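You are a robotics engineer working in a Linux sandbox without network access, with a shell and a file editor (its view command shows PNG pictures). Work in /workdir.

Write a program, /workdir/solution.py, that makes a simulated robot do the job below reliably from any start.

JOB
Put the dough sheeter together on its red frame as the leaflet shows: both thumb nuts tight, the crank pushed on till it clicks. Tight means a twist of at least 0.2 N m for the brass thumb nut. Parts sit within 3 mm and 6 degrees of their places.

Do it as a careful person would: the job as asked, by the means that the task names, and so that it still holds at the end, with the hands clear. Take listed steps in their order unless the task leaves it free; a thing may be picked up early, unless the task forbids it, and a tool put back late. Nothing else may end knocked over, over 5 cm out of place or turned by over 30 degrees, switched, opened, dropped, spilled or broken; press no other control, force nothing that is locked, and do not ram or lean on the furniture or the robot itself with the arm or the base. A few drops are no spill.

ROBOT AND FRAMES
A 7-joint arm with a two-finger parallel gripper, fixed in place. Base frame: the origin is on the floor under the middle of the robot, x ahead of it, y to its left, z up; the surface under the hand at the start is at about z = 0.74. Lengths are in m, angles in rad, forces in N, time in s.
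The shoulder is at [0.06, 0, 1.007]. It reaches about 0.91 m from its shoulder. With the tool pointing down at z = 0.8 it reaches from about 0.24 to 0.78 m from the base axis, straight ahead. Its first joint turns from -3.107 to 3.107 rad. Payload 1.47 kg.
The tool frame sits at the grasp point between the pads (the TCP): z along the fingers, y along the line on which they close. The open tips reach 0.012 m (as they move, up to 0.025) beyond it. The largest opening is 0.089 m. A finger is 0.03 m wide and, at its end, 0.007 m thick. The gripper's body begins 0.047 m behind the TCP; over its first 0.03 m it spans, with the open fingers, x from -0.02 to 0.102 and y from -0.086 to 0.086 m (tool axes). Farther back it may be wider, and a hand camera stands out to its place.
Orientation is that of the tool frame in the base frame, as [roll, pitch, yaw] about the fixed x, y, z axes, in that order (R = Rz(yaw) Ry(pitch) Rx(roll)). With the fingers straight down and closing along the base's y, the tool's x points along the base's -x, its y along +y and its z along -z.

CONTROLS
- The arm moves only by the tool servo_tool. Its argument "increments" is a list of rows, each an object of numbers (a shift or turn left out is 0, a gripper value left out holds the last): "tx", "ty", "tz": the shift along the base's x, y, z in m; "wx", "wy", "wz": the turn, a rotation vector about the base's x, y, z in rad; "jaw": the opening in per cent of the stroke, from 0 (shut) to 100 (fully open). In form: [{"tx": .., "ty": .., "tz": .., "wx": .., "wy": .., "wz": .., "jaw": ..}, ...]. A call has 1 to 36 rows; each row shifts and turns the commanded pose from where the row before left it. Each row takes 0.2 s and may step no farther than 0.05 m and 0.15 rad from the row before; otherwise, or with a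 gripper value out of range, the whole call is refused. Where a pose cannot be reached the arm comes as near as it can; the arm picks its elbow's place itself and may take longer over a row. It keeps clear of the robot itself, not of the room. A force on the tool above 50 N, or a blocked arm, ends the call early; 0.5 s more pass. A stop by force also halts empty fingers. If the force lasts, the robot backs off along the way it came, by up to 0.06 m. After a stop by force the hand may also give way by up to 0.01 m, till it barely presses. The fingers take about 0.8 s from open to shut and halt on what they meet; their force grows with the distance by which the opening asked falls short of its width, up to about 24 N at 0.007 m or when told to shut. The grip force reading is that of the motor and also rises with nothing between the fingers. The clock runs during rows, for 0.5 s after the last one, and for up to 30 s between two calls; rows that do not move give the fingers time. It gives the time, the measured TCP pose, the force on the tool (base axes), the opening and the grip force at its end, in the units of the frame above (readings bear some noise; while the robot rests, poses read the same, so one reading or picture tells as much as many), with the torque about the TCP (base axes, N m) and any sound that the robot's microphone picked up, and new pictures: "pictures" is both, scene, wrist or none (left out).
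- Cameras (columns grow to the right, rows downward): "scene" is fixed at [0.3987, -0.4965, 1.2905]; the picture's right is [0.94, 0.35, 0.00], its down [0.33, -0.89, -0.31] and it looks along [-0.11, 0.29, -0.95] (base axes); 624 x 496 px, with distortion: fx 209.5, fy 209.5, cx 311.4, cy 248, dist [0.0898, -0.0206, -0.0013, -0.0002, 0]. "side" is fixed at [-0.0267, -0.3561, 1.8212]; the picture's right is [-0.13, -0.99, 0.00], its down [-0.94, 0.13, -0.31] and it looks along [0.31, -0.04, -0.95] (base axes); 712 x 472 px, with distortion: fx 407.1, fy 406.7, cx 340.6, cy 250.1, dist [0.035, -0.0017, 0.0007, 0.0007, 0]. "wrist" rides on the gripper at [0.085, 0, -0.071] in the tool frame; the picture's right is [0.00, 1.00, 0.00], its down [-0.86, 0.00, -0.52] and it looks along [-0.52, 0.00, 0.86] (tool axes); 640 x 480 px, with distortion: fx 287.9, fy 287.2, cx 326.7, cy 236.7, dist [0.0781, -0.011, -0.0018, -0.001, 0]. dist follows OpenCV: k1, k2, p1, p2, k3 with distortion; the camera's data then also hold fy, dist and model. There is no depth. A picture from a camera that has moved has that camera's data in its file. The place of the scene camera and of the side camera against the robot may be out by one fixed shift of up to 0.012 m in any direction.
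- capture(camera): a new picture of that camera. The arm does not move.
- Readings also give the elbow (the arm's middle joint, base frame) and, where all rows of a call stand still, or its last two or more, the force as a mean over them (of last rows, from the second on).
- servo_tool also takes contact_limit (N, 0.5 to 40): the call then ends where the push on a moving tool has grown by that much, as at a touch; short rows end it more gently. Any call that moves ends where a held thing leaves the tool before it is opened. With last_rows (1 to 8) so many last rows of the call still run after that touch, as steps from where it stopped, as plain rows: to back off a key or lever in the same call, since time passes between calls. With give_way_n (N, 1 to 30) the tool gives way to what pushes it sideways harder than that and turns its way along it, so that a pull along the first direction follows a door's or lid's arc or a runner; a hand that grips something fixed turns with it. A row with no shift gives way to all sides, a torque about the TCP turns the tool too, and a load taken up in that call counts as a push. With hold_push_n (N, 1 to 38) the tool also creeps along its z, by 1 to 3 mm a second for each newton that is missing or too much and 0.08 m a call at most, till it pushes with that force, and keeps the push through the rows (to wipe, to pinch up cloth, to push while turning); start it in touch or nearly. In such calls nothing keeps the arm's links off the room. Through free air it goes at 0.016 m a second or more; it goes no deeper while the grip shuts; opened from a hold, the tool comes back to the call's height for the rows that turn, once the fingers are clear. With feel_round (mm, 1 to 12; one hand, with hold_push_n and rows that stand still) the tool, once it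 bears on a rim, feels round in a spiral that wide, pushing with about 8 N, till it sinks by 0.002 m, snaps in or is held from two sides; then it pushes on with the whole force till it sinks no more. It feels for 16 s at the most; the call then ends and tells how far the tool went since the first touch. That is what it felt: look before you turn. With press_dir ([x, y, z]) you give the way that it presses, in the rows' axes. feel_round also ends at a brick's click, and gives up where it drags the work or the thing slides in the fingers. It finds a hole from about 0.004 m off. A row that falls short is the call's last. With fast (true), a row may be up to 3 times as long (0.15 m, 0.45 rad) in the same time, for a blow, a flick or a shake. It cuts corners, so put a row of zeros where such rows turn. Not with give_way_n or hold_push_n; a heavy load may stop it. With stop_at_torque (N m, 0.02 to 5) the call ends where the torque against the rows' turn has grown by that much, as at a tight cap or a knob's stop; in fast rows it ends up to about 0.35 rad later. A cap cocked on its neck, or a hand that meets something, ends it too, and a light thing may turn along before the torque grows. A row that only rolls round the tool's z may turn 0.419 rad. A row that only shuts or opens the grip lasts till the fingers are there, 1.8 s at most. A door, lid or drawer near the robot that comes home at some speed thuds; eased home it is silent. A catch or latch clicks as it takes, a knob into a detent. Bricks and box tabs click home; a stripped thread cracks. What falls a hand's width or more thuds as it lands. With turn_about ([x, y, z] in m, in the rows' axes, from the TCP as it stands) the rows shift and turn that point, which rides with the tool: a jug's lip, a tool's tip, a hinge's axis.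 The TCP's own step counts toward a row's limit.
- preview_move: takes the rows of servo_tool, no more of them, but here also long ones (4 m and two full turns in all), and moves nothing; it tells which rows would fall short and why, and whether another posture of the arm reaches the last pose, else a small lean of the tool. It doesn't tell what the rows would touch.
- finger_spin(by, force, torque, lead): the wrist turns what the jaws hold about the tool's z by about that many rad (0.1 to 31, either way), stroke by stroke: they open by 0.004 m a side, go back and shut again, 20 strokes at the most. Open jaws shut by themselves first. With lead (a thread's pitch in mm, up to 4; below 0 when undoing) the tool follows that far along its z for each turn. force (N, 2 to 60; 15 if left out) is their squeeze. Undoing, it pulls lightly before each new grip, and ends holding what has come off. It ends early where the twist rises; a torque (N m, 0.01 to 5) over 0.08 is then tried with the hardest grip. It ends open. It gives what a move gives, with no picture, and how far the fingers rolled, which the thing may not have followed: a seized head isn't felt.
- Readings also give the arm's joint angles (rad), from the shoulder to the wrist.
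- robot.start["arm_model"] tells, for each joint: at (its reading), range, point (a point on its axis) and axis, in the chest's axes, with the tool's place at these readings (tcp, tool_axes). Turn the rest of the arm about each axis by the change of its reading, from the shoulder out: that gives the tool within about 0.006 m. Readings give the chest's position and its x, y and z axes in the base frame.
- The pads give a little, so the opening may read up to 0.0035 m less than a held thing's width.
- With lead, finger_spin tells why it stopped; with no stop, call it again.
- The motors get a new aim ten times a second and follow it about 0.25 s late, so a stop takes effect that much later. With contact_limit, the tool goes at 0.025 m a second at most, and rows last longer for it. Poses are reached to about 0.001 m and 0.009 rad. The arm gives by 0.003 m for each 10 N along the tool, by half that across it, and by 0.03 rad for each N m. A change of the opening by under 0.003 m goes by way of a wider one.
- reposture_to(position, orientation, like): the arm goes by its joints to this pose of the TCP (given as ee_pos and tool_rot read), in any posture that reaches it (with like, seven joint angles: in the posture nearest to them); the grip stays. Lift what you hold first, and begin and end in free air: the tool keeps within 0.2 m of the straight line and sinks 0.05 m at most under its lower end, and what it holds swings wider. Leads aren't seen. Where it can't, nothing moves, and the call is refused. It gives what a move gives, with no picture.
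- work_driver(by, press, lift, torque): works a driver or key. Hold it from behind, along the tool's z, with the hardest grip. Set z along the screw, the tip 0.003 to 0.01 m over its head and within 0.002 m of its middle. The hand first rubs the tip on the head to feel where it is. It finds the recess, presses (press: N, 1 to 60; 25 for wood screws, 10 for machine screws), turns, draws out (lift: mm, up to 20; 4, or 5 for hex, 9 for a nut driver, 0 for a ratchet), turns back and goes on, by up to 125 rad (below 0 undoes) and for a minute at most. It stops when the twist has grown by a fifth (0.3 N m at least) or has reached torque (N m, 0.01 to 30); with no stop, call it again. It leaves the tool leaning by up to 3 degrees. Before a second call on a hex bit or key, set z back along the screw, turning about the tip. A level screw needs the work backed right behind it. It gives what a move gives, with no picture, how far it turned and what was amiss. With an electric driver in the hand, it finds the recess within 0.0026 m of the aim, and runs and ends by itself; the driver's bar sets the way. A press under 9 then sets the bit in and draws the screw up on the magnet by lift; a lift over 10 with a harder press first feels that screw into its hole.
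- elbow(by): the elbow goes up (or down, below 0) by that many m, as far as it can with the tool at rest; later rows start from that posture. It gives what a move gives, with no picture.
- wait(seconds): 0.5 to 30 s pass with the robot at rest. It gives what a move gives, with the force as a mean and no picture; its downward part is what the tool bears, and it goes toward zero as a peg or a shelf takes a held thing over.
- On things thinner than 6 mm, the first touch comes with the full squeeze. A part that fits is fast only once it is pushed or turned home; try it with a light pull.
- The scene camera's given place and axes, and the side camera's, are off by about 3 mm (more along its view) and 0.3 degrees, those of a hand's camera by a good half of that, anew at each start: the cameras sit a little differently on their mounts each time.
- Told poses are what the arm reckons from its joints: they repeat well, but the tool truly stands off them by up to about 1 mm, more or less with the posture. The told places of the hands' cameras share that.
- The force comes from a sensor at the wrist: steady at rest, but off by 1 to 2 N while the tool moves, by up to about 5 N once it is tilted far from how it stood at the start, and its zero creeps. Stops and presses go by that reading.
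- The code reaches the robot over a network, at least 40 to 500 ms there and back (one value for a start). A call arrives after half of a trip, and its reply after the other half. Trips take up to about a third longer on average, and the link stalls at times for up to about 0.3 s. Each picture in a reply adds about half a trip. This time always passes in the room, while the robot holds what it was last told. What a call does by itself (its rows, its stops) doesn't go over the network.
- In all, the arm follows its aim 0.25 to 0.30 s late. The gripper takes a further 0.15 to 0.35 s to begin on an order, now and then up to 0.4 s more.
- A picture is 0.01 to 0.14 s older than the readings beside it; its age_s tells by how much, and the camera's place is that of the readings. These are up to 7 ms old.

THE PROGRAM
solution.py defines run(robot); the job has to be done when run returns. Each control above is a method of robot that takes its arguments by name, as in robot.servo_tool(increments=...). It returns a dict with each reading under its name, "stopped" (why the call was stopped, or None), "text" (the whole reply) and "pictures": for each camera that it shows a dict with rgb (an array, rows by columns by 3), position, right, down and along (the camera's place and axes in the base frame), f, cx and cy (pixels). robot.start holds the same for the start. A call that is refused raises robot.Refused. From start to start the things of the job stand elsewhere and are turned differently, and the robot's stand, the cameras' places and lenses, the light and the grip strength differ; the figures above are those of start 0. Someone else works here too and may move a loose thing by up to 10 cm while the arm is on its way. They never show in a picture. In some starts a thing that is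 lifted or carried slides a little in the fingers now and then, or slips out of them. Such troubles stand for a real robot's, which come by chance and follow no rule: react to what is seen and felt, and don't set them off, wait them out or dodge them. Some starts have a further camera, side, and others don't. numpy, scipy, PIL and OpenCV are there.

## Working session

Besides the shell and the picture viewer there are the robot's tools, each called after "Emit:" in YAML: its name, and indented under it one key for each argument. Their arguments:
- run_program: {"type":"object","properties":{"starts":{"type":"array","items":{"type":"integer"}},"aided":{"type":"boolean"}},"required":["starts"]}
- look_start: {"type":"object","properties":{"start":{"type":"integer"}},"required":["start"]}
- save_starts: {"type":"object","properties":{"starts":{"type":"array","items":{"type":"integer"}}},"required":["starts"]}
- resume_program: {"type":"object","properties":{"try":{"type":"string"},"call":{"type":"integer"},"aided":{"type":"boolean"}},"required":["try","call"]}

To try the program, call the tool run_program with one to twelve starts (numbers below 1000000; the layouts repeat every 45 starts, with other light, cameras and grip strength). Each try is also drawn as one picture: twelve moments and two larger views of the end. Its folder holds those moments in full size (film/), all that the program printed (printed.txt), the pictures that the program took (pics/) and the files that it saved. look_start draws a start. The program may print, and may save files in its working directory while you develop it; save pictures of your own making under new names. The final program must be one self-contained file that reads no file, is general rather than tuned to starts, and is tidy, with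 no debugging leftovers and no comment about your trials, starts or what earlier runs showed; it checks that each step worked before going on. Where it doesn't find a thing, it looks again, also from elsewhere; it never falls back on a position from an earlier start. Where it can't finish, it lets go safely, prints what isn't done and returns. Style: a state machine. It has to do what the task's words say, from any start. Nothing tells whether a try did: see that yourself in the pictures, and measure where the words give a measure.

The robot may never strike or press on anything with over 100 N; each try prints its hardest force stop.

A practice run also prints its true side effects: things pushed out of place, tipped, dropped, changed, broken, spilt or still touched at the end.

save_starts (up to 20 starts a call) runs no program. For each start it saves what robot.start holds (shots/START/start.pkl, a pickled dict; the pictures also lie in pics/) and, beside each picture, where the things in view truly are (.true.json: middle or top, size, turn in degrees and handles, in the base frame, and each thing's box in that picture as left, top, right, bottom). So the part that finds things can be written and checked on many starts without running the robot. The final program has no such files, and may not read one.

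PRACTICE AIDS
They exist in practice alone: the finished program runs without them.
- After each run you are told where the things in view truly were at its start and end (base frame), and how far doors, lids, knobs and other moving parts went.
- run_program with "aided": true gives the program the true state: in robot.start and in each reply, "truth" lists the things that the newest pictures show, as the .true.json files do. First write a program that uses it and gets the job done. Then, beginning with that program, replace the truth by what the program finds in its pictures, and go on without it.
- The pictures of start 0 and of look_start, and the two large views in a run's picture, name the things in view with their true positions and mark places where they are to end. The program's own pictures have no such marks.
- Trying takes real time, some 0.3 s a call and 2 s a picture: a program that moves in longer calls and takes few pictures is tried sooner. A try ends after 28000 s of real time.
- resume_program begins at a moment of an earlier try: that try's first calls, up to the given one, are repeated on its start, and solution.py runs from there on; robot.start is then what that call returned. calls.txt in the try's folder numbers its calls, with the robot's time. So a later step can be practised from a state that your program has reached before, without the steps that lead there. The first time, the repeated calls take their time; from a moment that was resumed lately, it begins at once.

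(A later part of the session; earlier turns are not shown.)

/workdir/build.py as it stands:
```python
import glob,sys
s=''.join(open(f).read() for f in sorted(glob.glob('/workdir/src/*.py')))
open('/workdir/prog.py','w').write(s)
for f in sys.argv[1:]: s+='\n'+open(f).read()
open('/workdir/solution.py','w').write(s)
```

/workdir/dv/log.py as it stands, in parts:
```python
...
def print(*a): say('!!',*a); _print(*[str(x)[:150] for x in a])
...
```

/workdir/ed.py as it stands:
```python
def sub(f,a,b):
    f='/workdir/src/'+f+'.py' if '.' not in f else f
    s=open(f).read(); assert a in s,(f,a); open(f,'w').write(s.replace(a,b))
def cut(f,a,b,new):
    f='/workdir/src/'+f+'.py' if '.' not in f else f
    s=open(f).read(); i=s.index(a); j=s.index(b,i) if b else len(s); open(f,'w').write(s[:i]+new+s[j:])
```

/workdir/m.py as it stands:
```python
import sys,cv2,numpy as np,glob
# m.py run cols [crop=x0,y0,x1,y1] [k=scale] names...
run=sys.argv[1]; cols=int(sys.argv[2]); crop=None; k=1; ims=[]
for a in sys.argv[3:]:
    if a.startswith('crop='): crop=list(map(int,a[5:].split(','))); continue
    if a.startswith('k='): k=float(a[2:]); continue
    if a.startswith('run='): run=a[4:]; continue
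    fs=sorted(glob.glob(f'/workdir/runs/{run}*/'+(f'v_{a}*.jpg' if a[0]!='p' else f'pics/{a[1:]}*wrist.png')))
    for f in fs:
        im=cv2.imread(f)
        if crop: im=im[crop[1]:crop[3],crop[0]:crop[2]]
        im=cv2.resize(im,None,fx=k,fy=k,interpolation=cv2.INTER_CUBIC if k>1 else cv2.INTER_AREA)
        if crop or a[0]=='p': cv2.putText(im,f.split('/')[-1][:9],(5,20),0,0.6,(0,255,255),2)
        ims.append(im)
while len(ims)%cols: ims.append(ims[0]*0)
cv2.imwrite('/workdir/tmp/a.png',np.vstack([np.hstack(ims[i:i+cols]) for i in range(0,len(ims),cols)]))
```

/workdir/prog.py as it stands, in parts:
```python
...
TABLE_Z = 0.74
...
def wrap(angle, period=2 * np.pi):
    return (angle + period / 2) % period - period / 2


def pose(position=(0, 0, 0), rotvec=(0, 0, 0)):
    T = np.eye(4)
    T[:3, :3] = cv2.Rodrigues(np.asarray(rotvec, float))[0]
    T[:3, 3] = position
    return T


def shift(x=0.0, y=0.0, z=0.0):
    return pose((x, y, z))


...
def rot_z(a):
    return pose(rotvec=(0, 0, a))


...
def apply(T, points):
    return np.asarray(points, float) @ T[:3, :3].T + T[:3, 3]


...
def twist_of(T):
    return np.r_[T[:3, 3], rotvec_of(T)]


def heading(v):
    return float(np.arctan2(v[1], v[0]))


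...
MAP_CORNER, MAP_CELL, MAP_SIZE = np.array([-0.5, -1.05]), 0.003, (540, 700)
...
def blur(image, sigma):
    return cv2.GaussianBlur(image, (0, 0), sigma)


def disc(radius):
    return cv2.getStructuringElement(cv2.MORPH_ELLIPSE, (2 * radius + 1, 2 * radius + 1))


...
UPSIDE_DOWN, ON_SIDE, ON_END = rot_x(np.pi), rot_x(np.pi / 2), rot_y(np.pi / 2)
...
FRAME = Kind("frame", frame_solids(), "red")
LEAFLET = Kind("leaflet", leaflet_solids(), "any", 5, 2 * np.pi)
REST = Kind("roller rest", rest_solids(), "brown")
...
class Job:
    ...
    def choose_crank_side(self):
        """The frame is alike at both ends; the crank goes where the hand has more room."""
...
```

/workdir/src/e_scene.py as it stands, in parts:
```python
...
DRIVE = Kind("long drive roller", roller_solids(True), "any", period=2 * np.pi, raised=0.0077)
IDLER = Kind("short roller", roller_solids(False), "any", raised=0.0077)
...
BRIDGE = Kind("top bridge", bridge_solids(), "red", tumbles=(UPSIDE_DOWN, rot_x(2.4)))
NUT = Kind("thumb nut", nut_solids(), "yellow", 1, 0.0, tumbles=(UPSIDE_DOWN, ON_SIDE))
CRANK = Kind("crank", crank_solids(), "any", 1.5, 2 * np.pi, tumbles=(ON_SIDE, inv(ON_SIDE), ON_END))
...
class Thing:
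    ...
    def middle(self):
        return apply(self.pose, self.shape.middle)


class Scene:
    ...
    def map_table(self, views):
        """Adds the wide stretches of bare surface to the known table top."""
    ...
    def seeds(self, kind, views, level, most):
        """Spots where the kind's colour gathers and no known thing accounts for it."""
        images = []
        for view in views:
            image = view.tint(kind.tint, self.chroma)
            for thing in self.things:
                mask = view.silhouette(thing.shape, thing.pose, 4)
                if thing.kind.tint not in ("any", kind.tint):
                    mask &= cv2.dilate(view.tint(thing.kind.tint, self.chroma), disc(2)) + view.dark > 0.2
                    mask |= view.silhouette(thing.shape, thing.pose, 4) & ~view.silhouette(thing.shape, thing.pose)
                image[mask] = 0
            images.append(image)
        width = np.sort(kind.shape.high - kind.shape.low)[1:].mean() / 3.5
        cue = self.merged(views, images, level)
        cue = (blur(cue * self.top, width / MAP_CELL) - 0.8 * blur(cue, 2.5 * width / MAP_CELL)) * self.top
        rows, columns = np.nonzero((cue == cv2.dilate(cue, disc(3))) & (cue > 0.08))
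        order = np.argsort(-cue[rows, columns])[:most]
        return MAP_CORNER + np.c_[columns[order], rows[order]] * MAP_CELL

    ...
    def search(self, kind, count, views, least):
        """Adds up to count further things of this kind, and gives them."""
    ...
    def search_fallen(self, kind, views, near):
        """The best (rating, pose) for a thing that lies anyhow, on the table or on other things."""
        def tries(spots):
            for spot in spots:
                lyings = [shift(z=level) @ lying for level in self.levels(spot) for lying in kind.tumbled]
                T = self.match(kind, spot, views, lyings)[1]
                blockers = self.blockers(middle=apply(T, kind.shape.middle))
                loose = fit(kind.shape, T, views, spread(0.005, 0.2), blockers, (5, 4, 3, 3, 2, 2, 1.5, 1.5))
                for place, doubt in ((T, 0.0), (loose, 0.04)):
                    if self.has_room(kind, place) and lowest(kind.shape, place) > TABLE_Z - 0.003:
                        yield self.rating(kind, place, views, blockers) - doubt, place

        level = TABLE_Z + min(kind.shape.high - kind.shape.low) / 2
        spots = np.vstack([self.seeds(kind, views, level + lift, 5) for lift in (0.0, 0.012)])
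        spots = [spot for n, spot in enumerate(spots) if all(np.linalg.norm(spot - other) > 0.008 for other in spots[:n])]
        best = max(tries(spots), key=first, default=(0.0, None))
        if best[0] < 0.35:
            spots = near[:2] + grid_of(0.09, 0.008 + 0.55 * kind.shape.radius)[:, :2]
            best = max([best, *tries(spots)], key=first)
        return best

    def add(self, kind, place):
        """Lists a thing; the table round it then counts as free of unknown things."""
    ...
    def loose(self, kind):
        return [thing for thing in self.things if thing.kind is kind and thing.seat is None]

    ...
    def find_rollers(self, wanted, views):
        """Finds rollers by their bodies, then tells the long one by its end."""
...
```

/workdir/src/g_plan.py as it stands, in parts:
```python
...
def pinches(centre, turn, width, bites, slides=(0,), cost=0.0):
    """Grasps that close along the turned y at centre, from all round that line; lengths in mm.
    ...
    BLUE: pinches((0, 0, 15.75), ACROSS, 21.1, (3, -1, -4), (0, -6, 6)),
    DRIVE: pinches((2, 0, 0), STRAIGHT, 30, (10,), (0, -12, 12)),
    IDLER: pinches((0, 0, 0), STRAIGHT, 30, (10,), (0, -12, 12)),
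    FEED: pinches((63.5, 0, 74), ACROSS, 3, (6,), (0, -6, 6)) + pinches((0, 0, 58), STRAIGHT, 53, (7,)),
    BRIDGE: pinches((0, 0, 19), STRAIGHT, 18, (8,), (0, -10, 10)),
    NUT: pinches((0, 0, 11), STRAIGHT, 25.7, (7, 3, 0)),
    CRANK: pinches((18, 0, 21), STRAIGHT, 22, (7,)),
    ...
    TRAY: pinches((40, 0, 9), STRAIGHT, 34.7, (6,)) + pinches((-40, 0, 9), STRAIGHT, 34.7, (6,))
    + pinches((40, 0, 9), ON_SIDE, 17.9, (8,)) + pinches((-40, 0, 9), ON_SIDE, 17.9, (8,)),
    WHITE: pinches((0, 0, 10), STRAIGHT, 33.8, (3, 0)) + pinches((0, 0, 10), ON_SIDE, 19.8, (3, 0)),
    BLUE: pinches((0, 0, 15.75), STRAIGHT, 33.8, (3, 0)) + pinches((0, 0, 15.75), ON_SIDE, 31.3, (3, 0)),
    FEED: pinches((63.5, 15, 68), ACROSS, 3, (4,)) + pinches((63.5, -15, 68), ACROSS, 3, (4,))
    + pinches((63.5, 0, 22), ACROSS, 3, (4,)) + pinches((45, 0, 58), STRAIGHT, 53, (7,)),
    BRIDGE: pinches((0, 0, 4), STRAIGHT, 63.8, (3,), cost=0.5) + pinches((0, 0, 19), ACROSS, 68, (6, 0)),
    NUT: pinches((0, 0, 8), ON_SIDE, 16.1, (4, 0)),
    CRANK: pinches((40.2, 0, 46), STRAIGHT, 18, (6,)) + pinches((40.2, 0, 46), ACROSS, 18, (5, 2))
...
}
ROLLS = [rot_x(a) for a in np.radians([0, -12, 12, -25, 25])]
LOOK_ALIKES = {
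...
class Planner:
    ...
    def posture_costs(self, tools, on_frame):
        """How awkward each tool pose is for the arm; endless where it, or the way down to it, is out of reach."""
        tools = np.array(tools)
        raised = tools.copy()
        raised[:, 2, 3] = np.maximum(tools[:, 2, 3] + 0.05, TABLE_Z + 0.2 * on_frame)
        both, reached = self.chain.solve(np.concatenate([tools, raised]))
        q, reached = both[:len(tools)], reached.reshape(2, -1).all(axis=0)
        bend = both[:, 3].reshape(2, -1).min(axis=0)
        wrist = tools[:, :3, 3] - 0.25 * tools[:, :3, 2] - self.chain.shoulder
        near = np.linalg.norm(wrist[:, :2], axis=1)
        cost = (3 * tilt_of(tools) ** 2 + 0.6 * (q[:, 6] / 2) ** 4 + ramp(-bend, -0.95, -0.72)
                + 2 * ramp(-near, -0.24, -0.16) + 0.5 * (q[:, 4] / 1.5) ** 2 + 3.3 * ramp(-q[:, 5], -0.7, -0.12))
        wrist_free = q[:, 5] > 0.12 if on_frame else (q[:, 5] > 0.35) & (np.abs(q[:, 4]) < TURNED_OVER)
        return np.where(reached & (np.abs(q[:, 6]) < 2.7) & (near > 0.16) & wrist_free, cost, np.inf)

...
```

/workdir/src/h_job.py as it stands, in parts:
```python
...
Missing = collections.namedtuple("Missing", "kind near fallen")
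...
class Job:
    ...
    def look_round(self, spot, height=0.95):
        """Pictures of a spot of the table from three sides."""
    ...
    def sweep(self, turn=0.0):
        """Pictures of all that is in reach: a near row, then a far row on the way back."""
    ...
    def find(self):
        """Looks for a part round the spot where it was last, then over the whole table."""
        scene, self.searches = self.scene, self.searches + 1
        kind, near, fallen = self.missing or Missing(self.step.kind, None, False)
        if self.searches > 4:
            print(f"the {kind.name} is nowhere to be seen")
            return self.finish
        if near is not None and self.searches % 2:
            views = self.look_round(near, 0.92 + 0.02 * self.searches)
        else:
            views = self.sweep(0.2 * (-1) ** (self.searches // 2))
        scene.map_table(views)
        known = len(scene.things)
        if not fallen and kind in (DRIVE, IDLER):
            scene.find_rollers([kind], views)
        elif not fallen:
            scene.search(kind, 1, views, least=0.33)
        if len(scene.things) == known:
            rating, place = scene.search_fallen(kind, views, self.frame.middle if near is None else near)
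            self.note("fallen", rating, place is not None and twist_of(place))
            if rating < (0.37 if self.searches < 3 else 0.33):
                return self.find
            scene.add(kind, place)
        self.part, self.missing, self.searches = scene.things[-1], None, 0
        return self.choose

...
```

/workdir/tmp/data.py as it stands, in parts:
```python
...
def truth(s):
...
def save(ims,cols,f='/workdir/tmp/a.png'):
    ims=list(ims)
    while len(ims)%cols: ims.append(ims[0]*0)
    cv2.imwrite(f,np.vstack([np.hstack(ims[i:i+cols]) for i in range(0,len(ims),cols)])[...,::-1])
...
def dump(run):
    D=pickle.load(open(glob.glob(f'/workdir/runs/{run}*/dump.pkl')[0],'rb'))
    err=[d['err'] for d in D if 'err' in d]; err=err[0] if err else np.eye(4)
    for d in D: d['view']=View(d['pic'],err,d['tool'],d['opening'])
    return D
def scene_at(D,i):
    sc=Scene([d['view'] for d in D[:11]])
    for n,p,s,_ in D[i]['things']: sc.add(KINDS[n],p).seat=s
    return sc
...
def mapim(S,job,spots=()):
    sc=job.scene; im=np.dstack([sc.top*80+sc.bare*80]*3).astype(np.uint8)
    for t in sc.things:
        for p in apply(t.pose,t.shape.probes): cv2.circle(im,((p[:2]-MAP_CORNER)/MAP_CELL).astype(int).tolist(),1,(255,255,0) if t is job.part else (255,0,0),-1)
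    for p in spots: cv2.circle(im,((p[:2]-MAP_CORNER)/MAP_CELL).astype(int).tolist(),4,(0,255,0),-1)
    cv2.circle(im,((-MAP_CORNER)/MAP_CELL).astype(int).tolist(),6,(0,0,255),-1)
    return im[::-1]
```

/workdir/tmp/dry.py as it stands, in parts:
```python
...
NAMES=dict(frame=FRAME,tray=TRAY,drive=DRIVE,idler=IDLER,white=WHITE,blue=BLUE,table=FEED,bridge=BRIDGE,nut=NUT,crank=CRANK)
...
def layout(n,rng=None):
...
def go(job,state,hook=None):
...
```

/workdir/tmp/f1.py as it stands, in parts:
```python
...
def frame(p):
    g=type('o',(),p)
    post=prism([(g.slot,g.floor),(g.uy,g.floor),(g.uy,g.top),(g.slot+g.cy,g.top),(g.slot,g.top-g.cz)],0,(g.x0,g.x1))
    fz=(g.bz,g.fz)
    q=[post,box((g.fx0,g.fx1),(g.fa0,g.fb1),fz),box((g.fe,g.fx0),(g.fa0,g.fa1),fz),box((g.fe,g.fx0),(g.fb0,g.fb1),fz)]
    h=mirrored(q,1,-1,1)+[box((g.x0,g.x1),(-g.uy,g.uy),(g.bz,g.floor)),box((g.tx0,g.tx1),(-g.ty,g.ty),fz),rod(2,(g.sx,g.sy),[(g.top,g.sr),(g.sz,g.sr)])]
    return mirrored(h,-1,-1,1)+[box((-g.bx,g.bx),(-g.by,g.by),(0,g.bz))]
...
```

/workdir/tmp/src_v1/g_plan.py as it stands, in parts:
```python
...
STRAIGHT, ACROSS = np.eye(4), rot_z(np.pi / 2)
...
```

```bash
cd /workdir && cat tmp/d1.txt tmp/d2.txt | cut -c1-400; ls runs/023_start7 | grep find | tr '\n' ' '; python3 lg.py '023*start7' 208-222 | cut -c1-170
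```

```text
0 18 cru3.3/0/0 whi1.5/0/0 whi1.9/0/0 lon1.7/10/10 blu0.7/10/10 blu2.0/10/10 sho0.1/0/0 whi2.4/20/20 whi2.5/0/0 fee0.8/0/0 fee1.0/0/0 top2.2/10/10 thu0.2/10/10 thu0.4/10/10 cra4.8/40/50 !the sheeter is put together short 0 50s
1 18 cru4.8/0/0 whi1.5/0/0 whi3.6/0/0 lon1.2/0/12 blu1.0/10/10 blu1.7/10/10 sho0.3/0/0 whi2.4/20/20 whi2.4/20/20 fee0.8/0/0 fee1.0/0/0 top1.0/0/0 thu0.0/0/0 thu2.2/20/20 cra5.7/30/60 !the sheeter is put together short 0 48s
2 18 cru4.6/0/0 whi1.6/0/0 whi3.3/0/0 lon2.2/20/20 blu0.7/10/10 blu1.5/10/10 sho0.2/0/0 whi2.4/20/20 whi2.4/20/20 fee0.8/0/0 fee1.0/0/0 top0.3/0/0 thu0.0/0/0 thu0.4/10/10 cra*5.5/10/10 cra5.3/40/50 !the sheeter is put together short 0 51s
3 18 cru2.6/0/0 whi2.3/10/10 whi3.6/10/10 lon0.8/0/12 blu0.7/10/10 blu1.2/10/10 sho0.1/0/0 whi2.4/20/20 whi2.4/20/20 fee0.8/0/0 fee0.9/0/0 top0.2/0/0 thu0.0/0/0 thu0.2/10/10 cra*7.4/10/10 cra7.1/40/50 !the sheeter is put together short 0 57s
Traceback (most recent call last):
  File "/workdir/tmp/dry.py", line 65, in <module>
    t=time.time(); job=layout(n); print(n,len(job.scene.things),go(job,job.choose_crank_side),'short',job.arm.robot.short,f'{time.time()-t:.0f}s',flush=True)
                       ~~~~~~^^^
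  File "/workdir/tmp/dry.py", line 37, in layout
    tr=truth(n); xs=[T[0,3] for k,T in tr]
  File "/workdir/tmp/data.py", line 13, in truth
    L=max((json.load(open(f))['things'] for f in glob.glob(f'/workdir/shots/{s}/pics/*.true.json')),key=len)
ValueError: max() iterable argument is empty
10 18 cru3.1/0/0 whi1.5/0/0 whi2.8/0/0 lon0.8/0/12 blu0.8/10/10 blu0.9/10/10 sho0.5/10/10 whi2.5/0/0 whi2.6/0/0 fee0.8/0/0 fee1.1/0/0 !top bridge, choose: the hand finds no way to take it LOST short 0 50s
11 18 cru4.0/0/0 whi1.8/0/0 whi3.4/20/20 lon0.7/0/12 blu0.8/10/10 blu0.8/0/0 sho0.9/10/16 whi2.4/20/20 whi2.4/20/20 fee0.9/0/0 fee1.0/0/0 top0.2/0/0 thu0.2/10/10 thu0.4/10/10 cra*9.1/10/10 cra8.9/40/50 !the sheeter is put together short 0 64s
12 18 cru3.4/0/0 whi2.4/10/10 whi3.1/0/0 lon0.8/0/12 blu0.6/0/0 blu0.6/0/0 sho0.1/0/0 whi2.4/20/20 whi2.5/0/0 fee0.8/0/0 fee1.0/0/0 top0.3/0/0 thu0.1/0/0 thu0.9/10/10 cra5.8/30/60 !the sheeter is put together short 0 58s
13 18 cru3.4/0/0 whi1.9/0/0 whi2.7/0/0 lon1.7/10/16 blu0.6/0/0 blu0.6/0/0 sho2.1/20/20 whi2.7/10/10 whi2.7/10/10 fee0.8/0/0 fee1.0/0/0 top0.3/0/0 thu0.2/0/0 thu0.4/10/10 cra5.6/30/60 !the sheeter is put together short 0 53s
14 18 cru3.9/0/0 whi1.5/0/0 whi5.0/10/10 lon1.5/0/12 blu0.6/0/0 blu1.5/10/10 sho0.2/0/0 whi2.4/20/20 whi2.4/20/20 fee0.8/0/0 fee1.0/0/0 top0.3/0/0 thu0.0/0/0 !thumb nut, choose: the hand finds no way to take it LOST short 0 159s
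15 18 cru2.4/0/0 whi1.7/0/0 whi3.6/0/0 lon1.8/0/12 blu0.6/10/10 blu1.1/10/10 sho0.1/0/0 whi2.4/20/20 whi2.4/20/20 fee0.8/0/0 fee0.9/0/0 top0.3/0/0 thu0.0/0/0 thu0.0/0/0 cra*5.8/0/0 cra5.4/40/50 !the sheeter is put together short 0 49s
16 18 cru3.5/0/0 whi1.9/0/0 whi3.7/30/30 lon1.2/0/12 blu0.6/10/10 blu1.2/0/0 sho0.3/0/0 whi2.4/20/20 whi2.4/20/20 fee0.8/0/0 fee0.9/0/0 top1.5/10/10 thu0.2/10/10 thu1.1/20/20 cra5.9/40/50 !the sheeter is put together short 0 53s
17 18 cru2.6/0/0 whi1.6/0/0 whi2.3/0/0 lon0.7/0/12 blu1.2/10/10 blu1.5/20/20 sho0.0/0/0 whi2.4/20/20 whi2.4/20/20 fee0.9/0/0 fee1.0/0/0 top0.4/0/0 thu0.0/0/0 thu0.7/10/10 cra9.3/40/50 !crank, carry: no clear way for the hand !crank, carry: no clear way for the hand cra8.9/40/50 !crank, carry: no clear way for the hand !crank, carry: no clear way for the hand short 0 55s
v_217_find.jpg v_218_find.jpg v_219_find.jpg v_222_find.jpg v_223_find.jpg v_224_find.jpg v_225_find.jpg v_226_find.jpg v_227_find.jpg v_228_find.jpg v_229_find.jpg v_230_find.jpg v_231_find.jpg v_232_find.jpg v_234_find.jpg v_235_find.jpg v_236_find.jpg v_239_find.jpg v_240_find.jpg v_241_find.jpg v_242_find.jpg v_243_find.jpg v_244_find.jpg v_245_find.jpg v_246_find.jpg v_247_find.jpg v_248_find.jpg v_249_find.jpg ##### 023_start7
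 #208 t642.4 servo15 [298.3 -372.6 877. ] F [0.3 0.2 -0.7] M [-0.01 0.05 0.01] w41.7  
 #209 t643.7 servo3 [298.5 -372.2 817. ] F [0.1 0.6 -0.4] M [-0.08 0.01 0.02] w41.7  PIC 
 look 0.58 [0.62 0.29 -0. 0.01 -0. 181.21]
 plan 0.2 grasp 0.0 pick 0.1 tilt 10 open 42 place 0.1 tilt 10
== grasp thumb nut cpu179 MB498
 #210 t645.8 servo2 [299.2 -371.7 797. ] F [-0.2 0. -0.7] M [-0.03 -0.04 0.01] w41.7  
 #211 t647.7 servo6 {cl: 8} [300.6 -371.5 768.4] F [0.2 0.3 -0.3] M [-0.04 0.03 0.02] w41.7  
 #212 t649.7 servo1 [300.6 -371.6 768.6] F [0.1 0.2 -0.2] M [-0.02 0.01 0.01] w25.7  
 #213 t651.8 servo7 [299.8 -371.8 808.1] F [0.2 0.5 -1.1] M [-0.07 0.03 0.02] w25.7 q357 [-0.42 0.12 -0.2 ] el 1.27 PIC 
== carry thumb nut cpu179 MB498
 held 0.48 [-0.42 -0.29 -0.4 -0.85 -0.13 0.15] [0.48 0.4 0.4 0.4 0.4 ]
 #214 t655.5 servo18 [522.1 -222.6 952.1] F [2.4 3.5 -1.5] M [-0.34 0.28 0.09] w0.0  PIC heard: thud | stopped in row 14: the held thing left the tool
!! thumb nut, carry: stopped in row 14: the held thing left the tool
== recover thumb nut cpu180 MB498
 #215 t657.1 servo1 [520.3 -225.2 951.1] F [0.5 0.7 -0.5] M [-0.09 0.07 0.02] w33.9  
 #216 t658.0 servo1 [520.4 -225.2 951. ] F [0.4 0.5 -0.4] M [-0.08 0.06 0.02] w33.9  
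== find thumb nut cpu180 MB498
 #217 t661.7 servo12 [521.4 -219.3 940.1] F [0.1 0.5 -0.7] M [-0.1 0.03 -0.01] w88.9  PIC 
 #218 t665.9 servo17 [521. -219.3 940. ] F [0.5 0.5 -0.6] M [-0.08 0.08 0. ] w88.9  PIC 
 #219 t670.1 servo17 [521.7 -219.1 940.3] F [0.6 -0.1 -0.9] M [0.01 0.1 -0.01] w88.9  PIC 
 fallen 0.0 False
== find thumb nut cpu314 MB498
 #220 t701.7 servo4 [520.8 -219.5 1098.9] F [0.6 0.2 -1.6] M [-0.05 0.08 0.01] w88.5  
 #221 t704.7 repos0 [138.8 -523.5 1100.8] F [0.1 -0.7 -1.7] M [-0.04 0.03 -0.05] w88.9  
 #222 t705.8 servo2 [138.8 -524.6 1099.5] F [0.4 -0.7 -2. ] M [-0.04 0.06 -0.06] w88.9  PIC 
```

```bash
cd /workdir && python3 m.py 023_start7 3 222 223 232 239 240 249; cat tmp/d2.txt | tail -2 | cut -c1-400
```

```text
16 18 cru3.5/0/0 whi1.9/0/0 whi3.7/30/30 lon1.2/0/12 blu0.6/10/10 blu1.2/0/0 sho0.3/0/0 whi2.4/20/20 whi2.4/20/20 fee0.8/0/0 fee0.9/0/0 top1.5/10/10 thu0.2/10/10 thu1.1/20/20 cra5.9/40/50 !the sheeter is put together short 0 53s
17 18 cru2.6/0/0 whi1.6/0/0 whi2.3/0/0 lon0.7/0/12 blu1.2/10/10 blu1.5/20/20 sho0.0/0/0 whi2.4/20/20 whi2.4/20/20 fee0.9/0/0 fee1.0/0/0 top0.4/0/0 thu0.0/0/0 thu0.7/10/10 cra9.3/40/50 !crank, carry: no clear way for the hand !crank, carry: no clear way for the hand cra8.9/40/50 !crank, carry: no clear way for the hand !crank, carry: no clear way for the hand short 0 55s
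```

View /workdir/tmp/a.png

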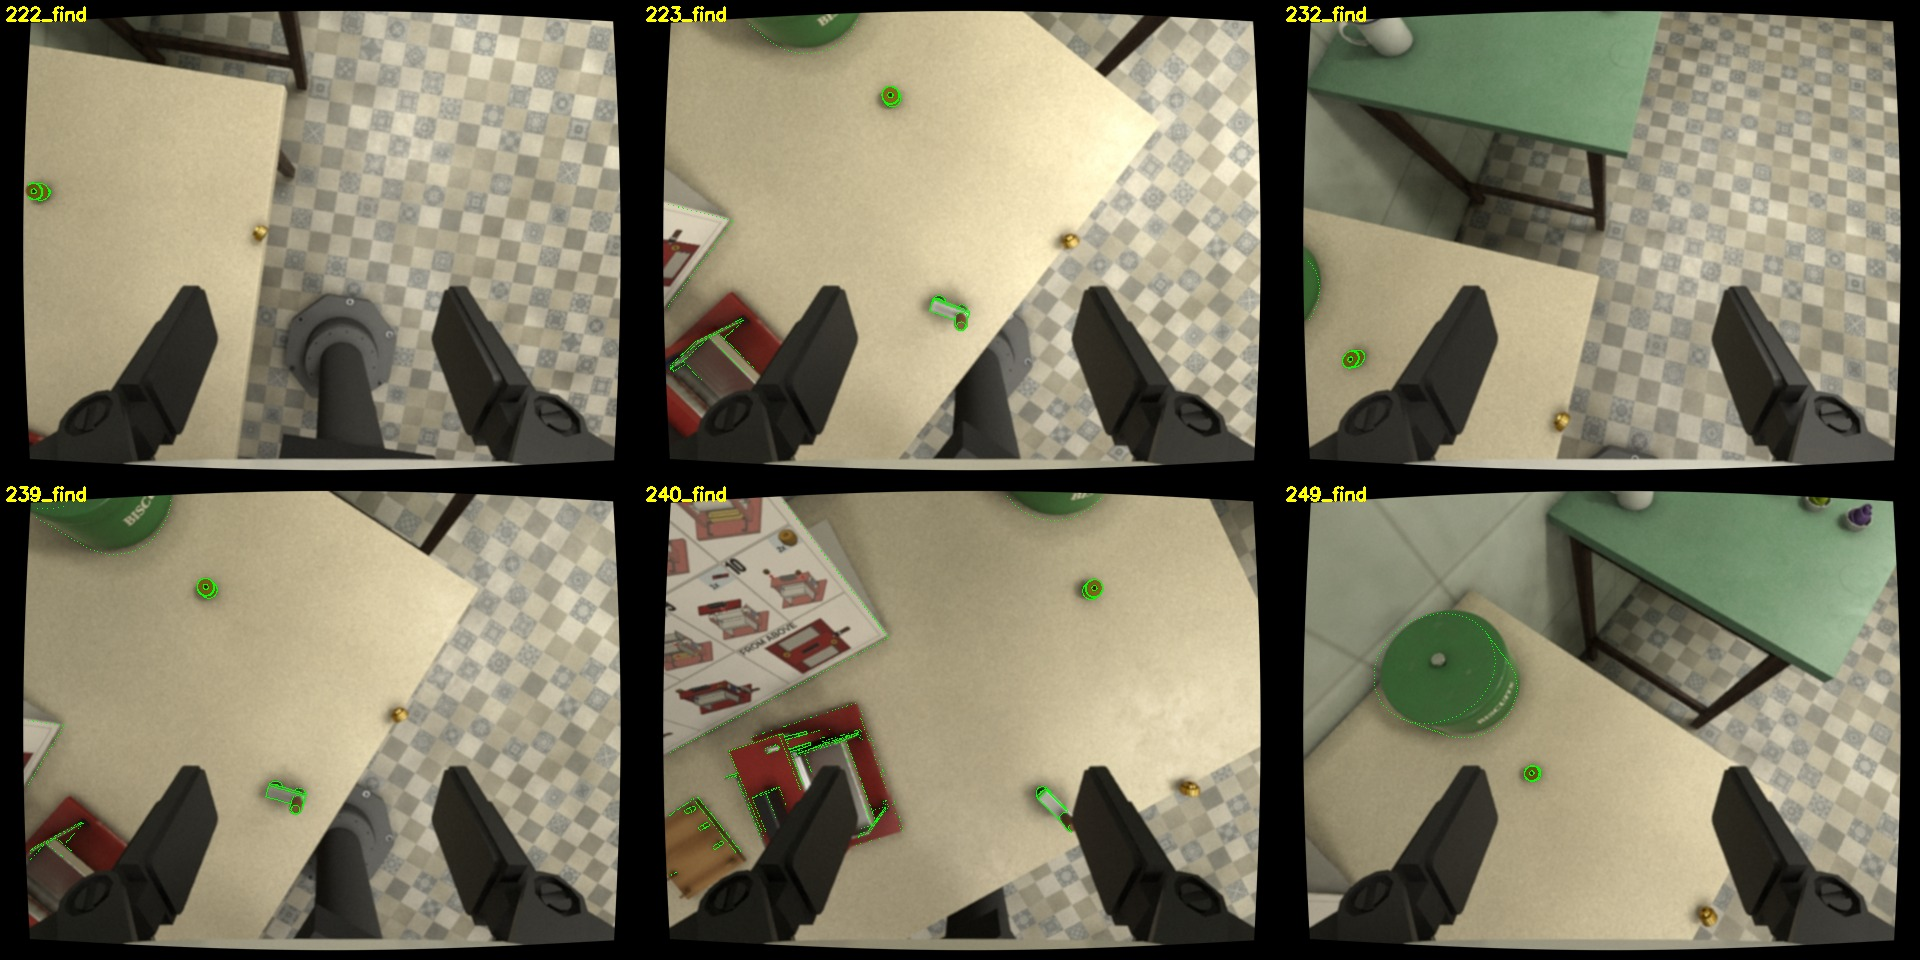

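```bash
cd /workdir && python3 - <<'E'
from ed import *
sub('src/e_scene.py','''        cue = (blur(cue * self.top, width / MAP_CELL) - 0.8 * blur(cue, 2.5 * width / MAP_CELL)) * self.top
''','''        top = cv2.dilate(self.top, disc(1 if kind.tint == "any" else 10))
        cue = (blur(cue * top, width / MAP_CELL) - 0.8 * blur(cue, 2.5 * width / MAP_CELL)) * top
''')
E
python3 build.py dv/log.py; cd tmp; cat > t44.py <<'E'
from data import *
import time
D=dump('023_start7')
i=[n for n,d in enumerate(D) if d['call']==232][0]
sc=scene_at(D,i); V=[d['view'] for d in D if 222<=d['call']<=232]
print(sc.seeds(NUT,V,0.75,5)); t=time.time()
r,T=sc.search_fallen(NUT,V,np.array([0.52,-0.22,0.9])); print(r,T,time.time()-t)
E
OMP_NUM_THREADS=1 python3 t44.py; cat d2.txt | tail -2 | cut -c1-400
```

```text
[[ 0.24 -0.52]]
0.25667156590971835 [[ 1.   -0.01  0.    0.24]
 [ 0.01  1.   -0.   -0.52]
 [-0.    0.    1.    0.74]
 [ 0.    0.    0.    1.  ]] 119.98436737060547
18 18 cru3.8/0/0 whi1.6/0/0 whi3.7/30/30 lon0.8/0/12 blu0.8/10/10 blu1.3/20/20 sho0.2/0/0 whi2.4/20/20 whi2.7/0/0 fee0.9/0/0 fee1.2/0/0 top0.2/0/0 thu0.0/0/0 thu0.4/10/10 cra*12.4/10/10 !crank, approach: the arm fell short cra*12.4/10/10 !crank, approach: the arm fell short cra*12.4/10/10 !crank, approach: the arm fell short cra*12.4/10/10 !crank, approach: the arm fell short short 7 68s
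19 18 cru3.5/0/0 whi1.6/0/0 whi1.9/0/0 lon1.2/0/12 blu0.6/0/0 blu1.8/10/10 sho0.4/0/0 whi2.4/20/20 whi2.4/20/20 fee0.8/0/0 fee1.0/0/0 top0.7/0/0 thu0.2/10/10 thu0.5/10/10 cra4.9/40/50 !the sheeter is put together short 0 47s
```

```bash
cd /workdir && python3 - <<'E'
from ed import *
cut('src/h_job.py','        if self.searches > 4:','        self.part, self.missing, self.searches = scene.things[-1]','''        if self.searches > 5:
            print(f"the {kind.name} is nowhere to be seen")
            return self.finish
        if near is not None and self.searches % 2:
            views = self.look_round(near, 0.92 + 0.01 * self.searches)
        else:
            views, near = self.sweep(0.2 * (-1) ** (self.searches // 2)), None
        scene.map_table(views)
        known = len(scene.things)
        if not fallen and kind in (DRIVE, IDLER):
            scene.find_rollers([kind], views)
        elif not fallen:
            scene.search(kind, 1, views, least=0.33)
        if len(scene.things) == known:
            rating, place = scene.search_fallen(kind, views, near)
            self.note("fallen", rating, place is not None and twist_of(place))
            if rating < (0.37 if self.searches < 3 else 0.33):
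                if near is None and rating > 0.15:
                    self.missing = Missing(kind, apply(place, kind.shape.middle), fallen)
                return self.find
            scene.add(kind, place)
''')
sub('src/e_scene.py','        if best[0] < 0.35:\n','        if best[0] < 0.35 and near is not None:\n')
E
python3 build.py dv/log.py; cd tmp; ls ../shots/4 ../shots/4/pics ../shots/5/pics; cat > t45.py <<'E'
from dry import *
ims=[]
for n,K in ((10,BRIDGE),(14,NUT),(17,CRANK),(18,CRANK)):
    job=layout(n); job.part=max(job.scene.loose(K),key=lambda t:np.linalg.norm(t.middle[:2])); print(n,job.part.middle,job.frame.middle)
    ims.append(mapim(S,job)[100:600,100:520])
save(ims,4)
E
OMP_NUM_THREADS=1 python3 t45.py
```

```text
../shots/4:
pics
start.pkl

../shots/4/pics:
000_scene.json
000_scene.png
000_side.json
000_side.png
000_wrist.json
000_wrist.png

../shots/5/pics:
000_scene.json
000_scene.png
000_side.json
000_side.png
000_wrist.json
000_wrist.png
10 [ 0.71 -0.46  0.75] [ 0.67 -0.02  0.81]
14 [ 0.8  -0.34  0.75] [ 0.58 -0.08  0.81]
17 [ 0.36 -0.18  0.77] [ 0.43 -0.34  0.81]
18 [ 0.72 -0.28  0.77] [ 0.56 -0.    0.81]
```

View /workdir/tmp/a.png

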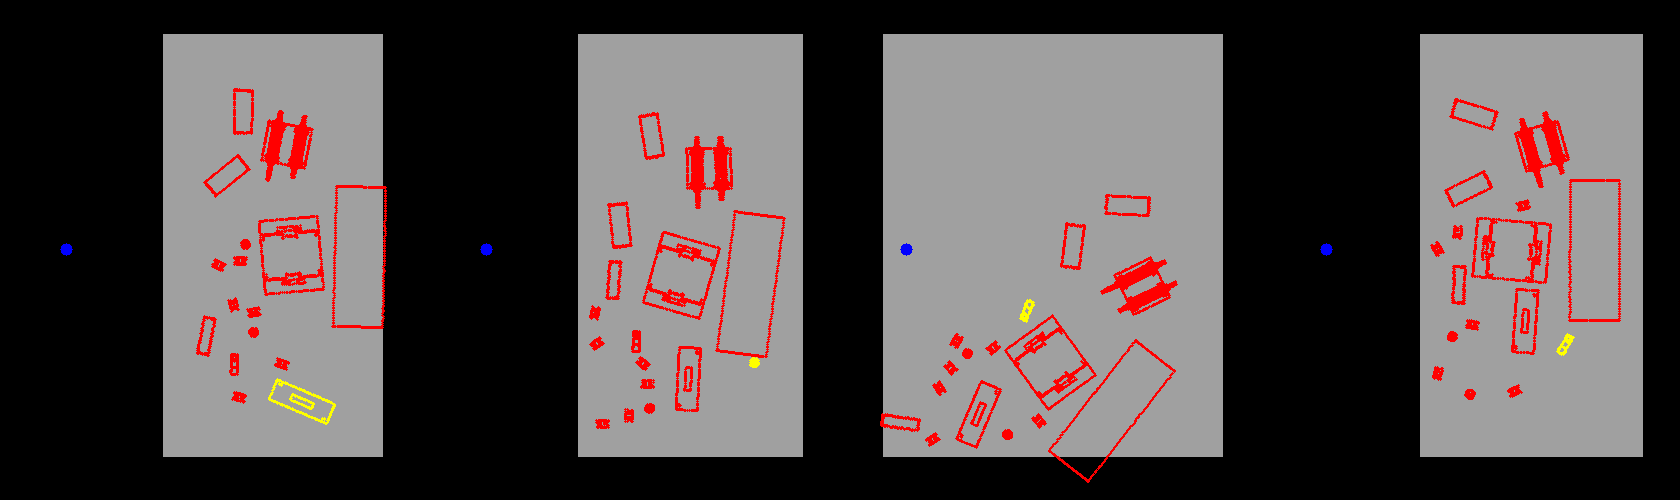

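```bash
cd /workdir/tmp; cat > t46.py <<'E'
from data import *
import collections
R=collections.defaultdict(list)
for n in range(20):
    if n in(4,5): continue
    for k,T in truth(n): R[k].append(np.linalg.norm(T[:2,3]-[0.06,0]))
for k,v in R.items(): v=np.sort(v); print(k,len(v),v[:3],v[-6:])
print([ (n,np.round(T[:2,3],2).tolist(),round(np.degrees(wrap(heading(T[:3,0])-heading(T[:3,3]-[.06,0,0]),np.pi)))) for n in range(20) if n not in(4,5) for k,T in truth(n) if k=='frame'])
E
python3 t46.py; cat ../runs/023_start4/printed.txt | head; ls ../runs/023_start4/film | head -3
```

```text
frame 18 [0.43 0.43 0.48] [0.53 0.55 0.55 0.56 0.59 0.61]
tray 18 [0.33 0.33 0.34] [0.44 0.45 0.45 0.46 0.52 0.6 ]
drive 18 [0.52 0.53 0.54] [0.63 0.63 0.64 0.65 0.69 0.75]
idler 18 [0.57 0.58 0.61] [0.69 0.69 0.7  0.71 0.74 0.79]
white 72 [0.24 0.29 0.32] [0.68 0.7  0.71 0.73 0.76 0.77]
blue 36 [0.26 0.27 0.28] [0.59 0.6  0.62 0.65 0.66 0.74]
table 36 [0.29 0.3  0.33] [0.57 0.59 0.62 0.63 0.63 0.8 ]
bridge 18 [0.52 0.58 0.58] [0.69 0.71 0.71 0.73 0.75 0.79]
nut 36 [0.29 0.33 0.36] [0.68 0.68 0.75 0.75 0.8  0.82]
crank 18 [0.31 0.34 0.35] [0.57 0.61 0.63 0.71 0.72 0.78]
[(0, [0.47, -0.38], 76), (1, [0.56, -0.05], -84), (2, [0.49, -0.02], -81), (3, [0.59, 0.01], 20), (6, [0.57, 0.04], -5), (7, [0.54, -0.02], -9), (8, [0.6, 0.16], 73), (9, [0.49, 0.08], -36), (10, [0.67, -0.02], -84), (11, [0.59, 0.03], -7), (12, [0.6, -0.08], -71), (13, [0.64, 0.14], 76), (14, [0.58, -0.08], 82), (15, [0.55, 0.02], 69), (16, [0.54, -0.05], -83), (17, [0.43, -0.34], -12), (18, [0.56, -0.0], -5), (19, [0.59, 0.03], 85)]
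white block, carry: stopped in row 17: the held thing left the tool; the commanded pose is now the measured one
white block, carry: stopped in row 20: the held thing left the tool; the commanded pose is now the measured one
white block, approach: it is not where it was
white block, approach: it is not where it was
white block, approach: it is not where it was
white block, approach: it is not where it was
white block, approach: it is not where it was
left: [('white block', 1), ('feed table', 2)]
00_0s.png
01_24s.png
02_87s.png
```

```bash
cd /workdir && python3 - <<'E'
from ed import *
sub('src/g_plan.py','tools[:, 2, 3] + 0.05, TABLE_Z','tools[:, 2, 3] + 0.08, TABLE_Z')
E
python3 build.py dv/log.py; cd tmp; cat > t47.py <<'E'
from dry import *
# one part at a time, at the edges of the reach
def one(K,r,yaw,n=2,bearing=-0.7,lying=None,pos=None):
    job=layout(n); sc=job.scene
    sc.things=[t for t in sc.things if t.kind in(FRAME,LEAFLET)]
    idx=[i for i,s in enumerate(job.steps) if s.kind is K][-1 if TOP else 0]
    if K is CRANK: job.choose_crank_side()
    for s in job.steps[:idx]:
        for seat in s.seats: sc.add(s.kind,job.frame.pose@seat).seat=seat
    job.steps=job.steps[idx:idx+1]; job.steps[0].seats=job.steps[0].seats[:1]
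    P=shift(0.06)@rot_z(bearing)@shift(r)@rot_z(yaw)
    sc.add(K,P@(K.usual[-1 if TOP else 0] if lying is None else lying))
    if K in(DRIVE,IDLER): sc.add(REST,P@shift(0,0.036,TABLE_Z))
    job.review=job.choose
    m=go(job,job.choose); return m
TOP=False
if __name__=='__main__':
  for name in sys.argv[2:]:
    K=NAMES[name]
    for r in map(float,sys.argv[1].split(',')):
        out=[]
        for yaw in range(0,360 if K in(CRANK,DRIVE) else 1 if K is NUT else 180,30):
            m=one(K,r,np.radians(yaw)); w=[x for x in m.split() if '/' in x]
            out.append(f"{yaw}:"+('+'.join(x[3:] for x in w) if 'put together' in m and m.count('!')==1 else 'FAIL'+('(noway)' if 'no way to' in m else m[-60:])))
        print(name,r,' '.join(out),flush=True)
E
(OMP_NUM_THREADS=1 timeout 550 python3 t47.py 0.25,0.76,0.82 nut white blue table bridge > d1.txt 2>&1 &  OMP_NUM_THREADS=1 timeout 550 python3 t47.py 0.25,0.76,0.82 idler drive tray crank > d2.txt 2>&1; wait); cat d1.txt d2.txt | cut -c1-600
```

```text
nut 0.25 0:0.9/10/10
nut 0.76 0:1.4/20/20
nut 0.82 0:3.8/30/30
white 0.25 0:3.2/20/20 30:2.7/20/20 60:2.5/10/10 90:2.4/10/10 120:2.5/10/10 150:2.7/20/20
white 0.76 0:*4.3/20/20+2.0/10/10 30:3.7/30/30 60:4.0/20/20 90:*4.3/10/10+2.5/0/0 120:4.0/20/20 150:3.7/30/30
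white 0.82 0:*6.2/30/30+2.0/10/10 30:*6.0/30/30+2.0/10/10 60:4.7/30/30 90:*7.3/30/30+2.5/0/0 120:4.7/30/30 150:*6.0/30/30+2.0/10/10
blue 0.25 0:1.6/20/20 30:1.2/20/20 60:1.0/10/10 90:0.9/10/10 120:1.0/10/10 150:1.2/20/20
blue 0.76 0:*2.8/20/20+0.6/10/10 30:2.7/30/30 60:2.4/20/20 90:2.8/10/10 120:2.4/20/20 150:2.7/30/30
blue 0.82 0:*4.8/30/30+0.6/10/10 30:*4.4/30/30+0.7/10/10 60:3.7/30/30 90:7.5/30/30 120:3.7/30/30 150:*4.4/30/30+0.7/10/10
table 0.25 0:1.2/0/0 30:1.2/0/0 60:1.0/0/0 90:0.8/0/0 120:0.9/0/0 150:1.0/0/0
table 0.76 0:1.9/0/0 30:*1.5/10/10+0.8/0/0 60:*2.7/20/20+0.8/0/0 90:FAIL(noway) 120:*2.7/20/20+0.8/0/0 150:*1.5/10/10+0.8/0/0
table 0.82 0:*2.3/20/20+0.8/0/0 30:*3.8/30/30+0.8/0/0 60:FAIL(noway) 90:FAIL(noway) 120:FAIL(noway) 150:*3.8/30/30+0.8/0/0
bridge 0.25 0:1.6/10/10 30:1.8/10/10 60:1.9/0/0 90:2.1/0/0 120:1.9/0/0 150:1.8/10/10
bridge 0.76 0:2.2/10/10 30:*3.5/30/30+1.0/0/0 60:*2.6/20/20+1.0/0/0 90:*3.2/20/20+1.0/0/0 120:*2.6/20/20+1.0/0/0 150:*3.5/30/30+1.0/0/0
idler 0.25 0:0.8/10/16 30:0.9/10/16 60:1.2/10/16 90:1.8/10/16 120:1.2/10/16 150:0.9/10/16
idler 0.76 0:1.2/10/10 30:1.7/20/20 60:4.2/30/32 90:FAIL(noway) 120:4.3/30/32 150:1.7/20/20
idler 0.82 0:4.9/30/32 30:4.4/30/32 60:FAIL(noway) 90:FAIL(noway) 120:FAIL(noway) 150:4.5/30/32
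drive 0.25 0:2.1/10/10 30:2.2/10/10 60:2.3/0/12 90:2.6/0/12 120:2.3/20/20 150:2.3/20/20 180:2.3/20/20 210:2.3/20/20 240:2.3/20/20 270:2.6/0/12 300:2.3/0/12 330:2.2/10/10
drive 0.76 0:1.9/10/16 30:3.6/20/20 60:3.7/20/20 90:FAIL(noway) 120:FAIL(noway) 150:3.3/20/23 180:4.0/20/23 210:3.3/20/23 240:FAIL(noway) 270:FAIL(noway) 300:3.7/20/20 330:3.6/20/20
```

```bash
cd /workdir && python3 - <<'E'
from ed import *
sub('src/g_plan.py','''    DRIVE: pinches((2, 0, 0), STRAIGHT, 30, (10,), (0, -12, 12)),
    IDLER: pinches((0, 0, 0), STRAIGHT, 30, (10,), (0, -12, 12)),
''','''    DRIVE: pinches((2, 0, 0), STRAIGHT, 30, (10,), (0, -12, 12)) + pinches((2, 0, 0), STRAIGHT, 30, (4,), cost=2),
    IDLER: pinches((0, 0, 0), STRAIGHT, 30, (10,), (0, -12, 12)) + pinches((0, 0, 0), STRAIGHT, 30, (4,), cost=2),
''')
sub('src/g_plan.py','''    BRIDGE: pinches((0, 0, 19), STRAIGHT, 18, (8,), (0, -10, 10)),
''','''    BRIDGE: pinches((0, 0, 19), STRAIGHT, 18, (8,), (0, -10, 10)) + pinches((0, 0, 19), STRAIGHT, 18, (2,), cost=2),
''')
sub('src/g_plan.py','''    + pinches((40, 0, 9), ON_SIDE, 17.9, (8,)) + pinches((-40, 0, 9), ON_SIDE, 17.9, (8,)),
''','''    + pinches((40, 0, 9), ON_SIDE, 17.9, (8,)) + pinches((-40, 0, 9), ON_SIDE, 17.9, (8,))
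    + pinches((0, 0, 9), STRAIGHT, 34.7, (1, -2), cost=1),
''')
sub('src/g_plan.py','''    + pinches((63.5, 0, 22), ACROSS, 3, (4,)) + pinches((45, 0, 58), STRAIGHT, 53, (7,)),
''','''    + pinches((63.5, 0, 22), ACROSS, 3, (4,)) + pinches((45, 0, 58), STRAIGHT, 53, (7,))
    + pinches((63.5, 0, 74), ACROSS, 3, (1,), (0, -14, 14), cost=1),
''')
sub('src/g_plan.py','[0, -12, 12, -25, 25]','[0, -12, 12, -24, 24, -34, 34]')
sub('src/g_plan.py','''    BRIDGE: pinches((0, 0, 4), STRAIGHT, 63.8, (3,), cost=0.5) + pinches((0, 0, 19), ACROSS, 68, (6, 0)),''','''    BRIDGE: pinches((0, 0, 4), STRAIGHT, 63.8, (3,), cost=0.5) + pinches((0, 0, 19), ACROSS, 68, (6, 0, -3)),''')
E
python3 build.py dv/log.py; cd tmp; (OMP_NUM_THREADS=1 timeout 550 python3 t47.py 0.78,0.82 table bridge idler > d1.txt 2>&1 &  OMP_NUM_THREADS=1 timeout 550 python3 t47.py 0.25,0.72,0.77,0.82 crank > d2.txt 2>&1; wait); cat d1.txt d2.txt | cut -c1-600
```

```text
table 0.78 0:*1.5/10/10+0.8/0/0 30:*2.3/20/20+0.8/0/0 60:*3.4/10/10+0.8/0/0 90:*3.7/20/20+1.0/0/0 120:*3.4/10/10+0.8/0/0 150:*2.3/20/20+0.8/0/0
table 0.82 0:*2.3/20/20+0.8/0/0 30:*3.8/30/30+0.8/0/0 60:*4.4/20/20+1.0/0/0 90:*6.3/30/30+1.0/0/0 120:*4.4/20/20+1.0/0/0 150:*3.8/30/30+0.8/0/0
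bridge 0.78 0:3.4/20/20 30:3.7/20/20 60:6.7/40/40 90:*2.7/20/20+1.0/0/0 120:6.7/40/40 150:3.7/20/20
bridge 0.82 0:5.7/30/30 30:5.4/30/30 60:*5.3/30/30+1.0/0/0 90:*5.2/30/30+1.0/0/0 120:*5.3/30/30+1.0/0/0 150:5.4/30/30
idler 0.78 0:1.7/20/20 30:1.9/20/23 60:3.7/16/10 90:FAIL(noway) 120:3.7/16/10 150:1.9/20/23
idler 0.82 0:4.9/30/32 30:4.4/30/32 60:FAIL(noway) 90:FAIL(noway) 120:FAIL(noway) 150:4.5/30/32
crank 0.25 0:*5.6/10/10+5.3/40/50 30:*5.6/10/10+5.3/40/50 60:6.4/40/50 90:6.1/30/60 120:6.0/30/60 150:6.0/30/60 180:6.0/30/60 210:6.0/30/60 240:6.0/30/60 270:6.1/30/60 300:6.4/40/50 330:*5.6/10/10+5.3/40/50
crank 0.72 0:*6.3/10/10+5.3/40/50 30:6.8/50/40 60:4.4/40/50 90:*6.8/10/10+6.0/30/60 120:*6.1/10/10+5.3/40/50 150:*6.0/10/10+5.3/40/50 180:*6.0/10/10+5.3/40/50 210:*6.0/10/10+5.3/40/50 240:*6.1/10/10+5.3/40/50 270:*6.8/10/10+6.0/30/60 300:4.4/40/50 330:6.8/50/40
crank 0.77 0:*7.3/20/20+5.3/40/50 30:5.9/40/50 60:4.6/40/50 90:*7.6/20/20+6.0/30/60 120:*7.4/20/20+5.3/40/50 150:*6.9/20/20+5.3/40/50 180:*6.8/10/10+5.3/40/50 210:*6.9/20/20+5.3/40/50 240:*7.4/20/20+5.3/40/50 270:*7.7/20/20+6.0/30/60 300:4.6/40/50 330:5.9/40/50
crank 0.82 0:*9.4/30/30+5.3/40/50 30:5.2/40/50 60:*9.9/40/40+5.3/40/50 90:*9.8/30/30+6.0/30/60 120:*8.5/30/30+5.3/40/50 150:*8.3/30/30+5.3/40/50 180:*9.4/30/30+5.3/40/50 210:*8.3/30/30+5.3/40/50 240:*8.5/30/30+5.3/40/50 270:*9.8/30/30+6.0/30/60 300:*9.9/40/40+5.3/40/50 330:5.2/40/50
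```

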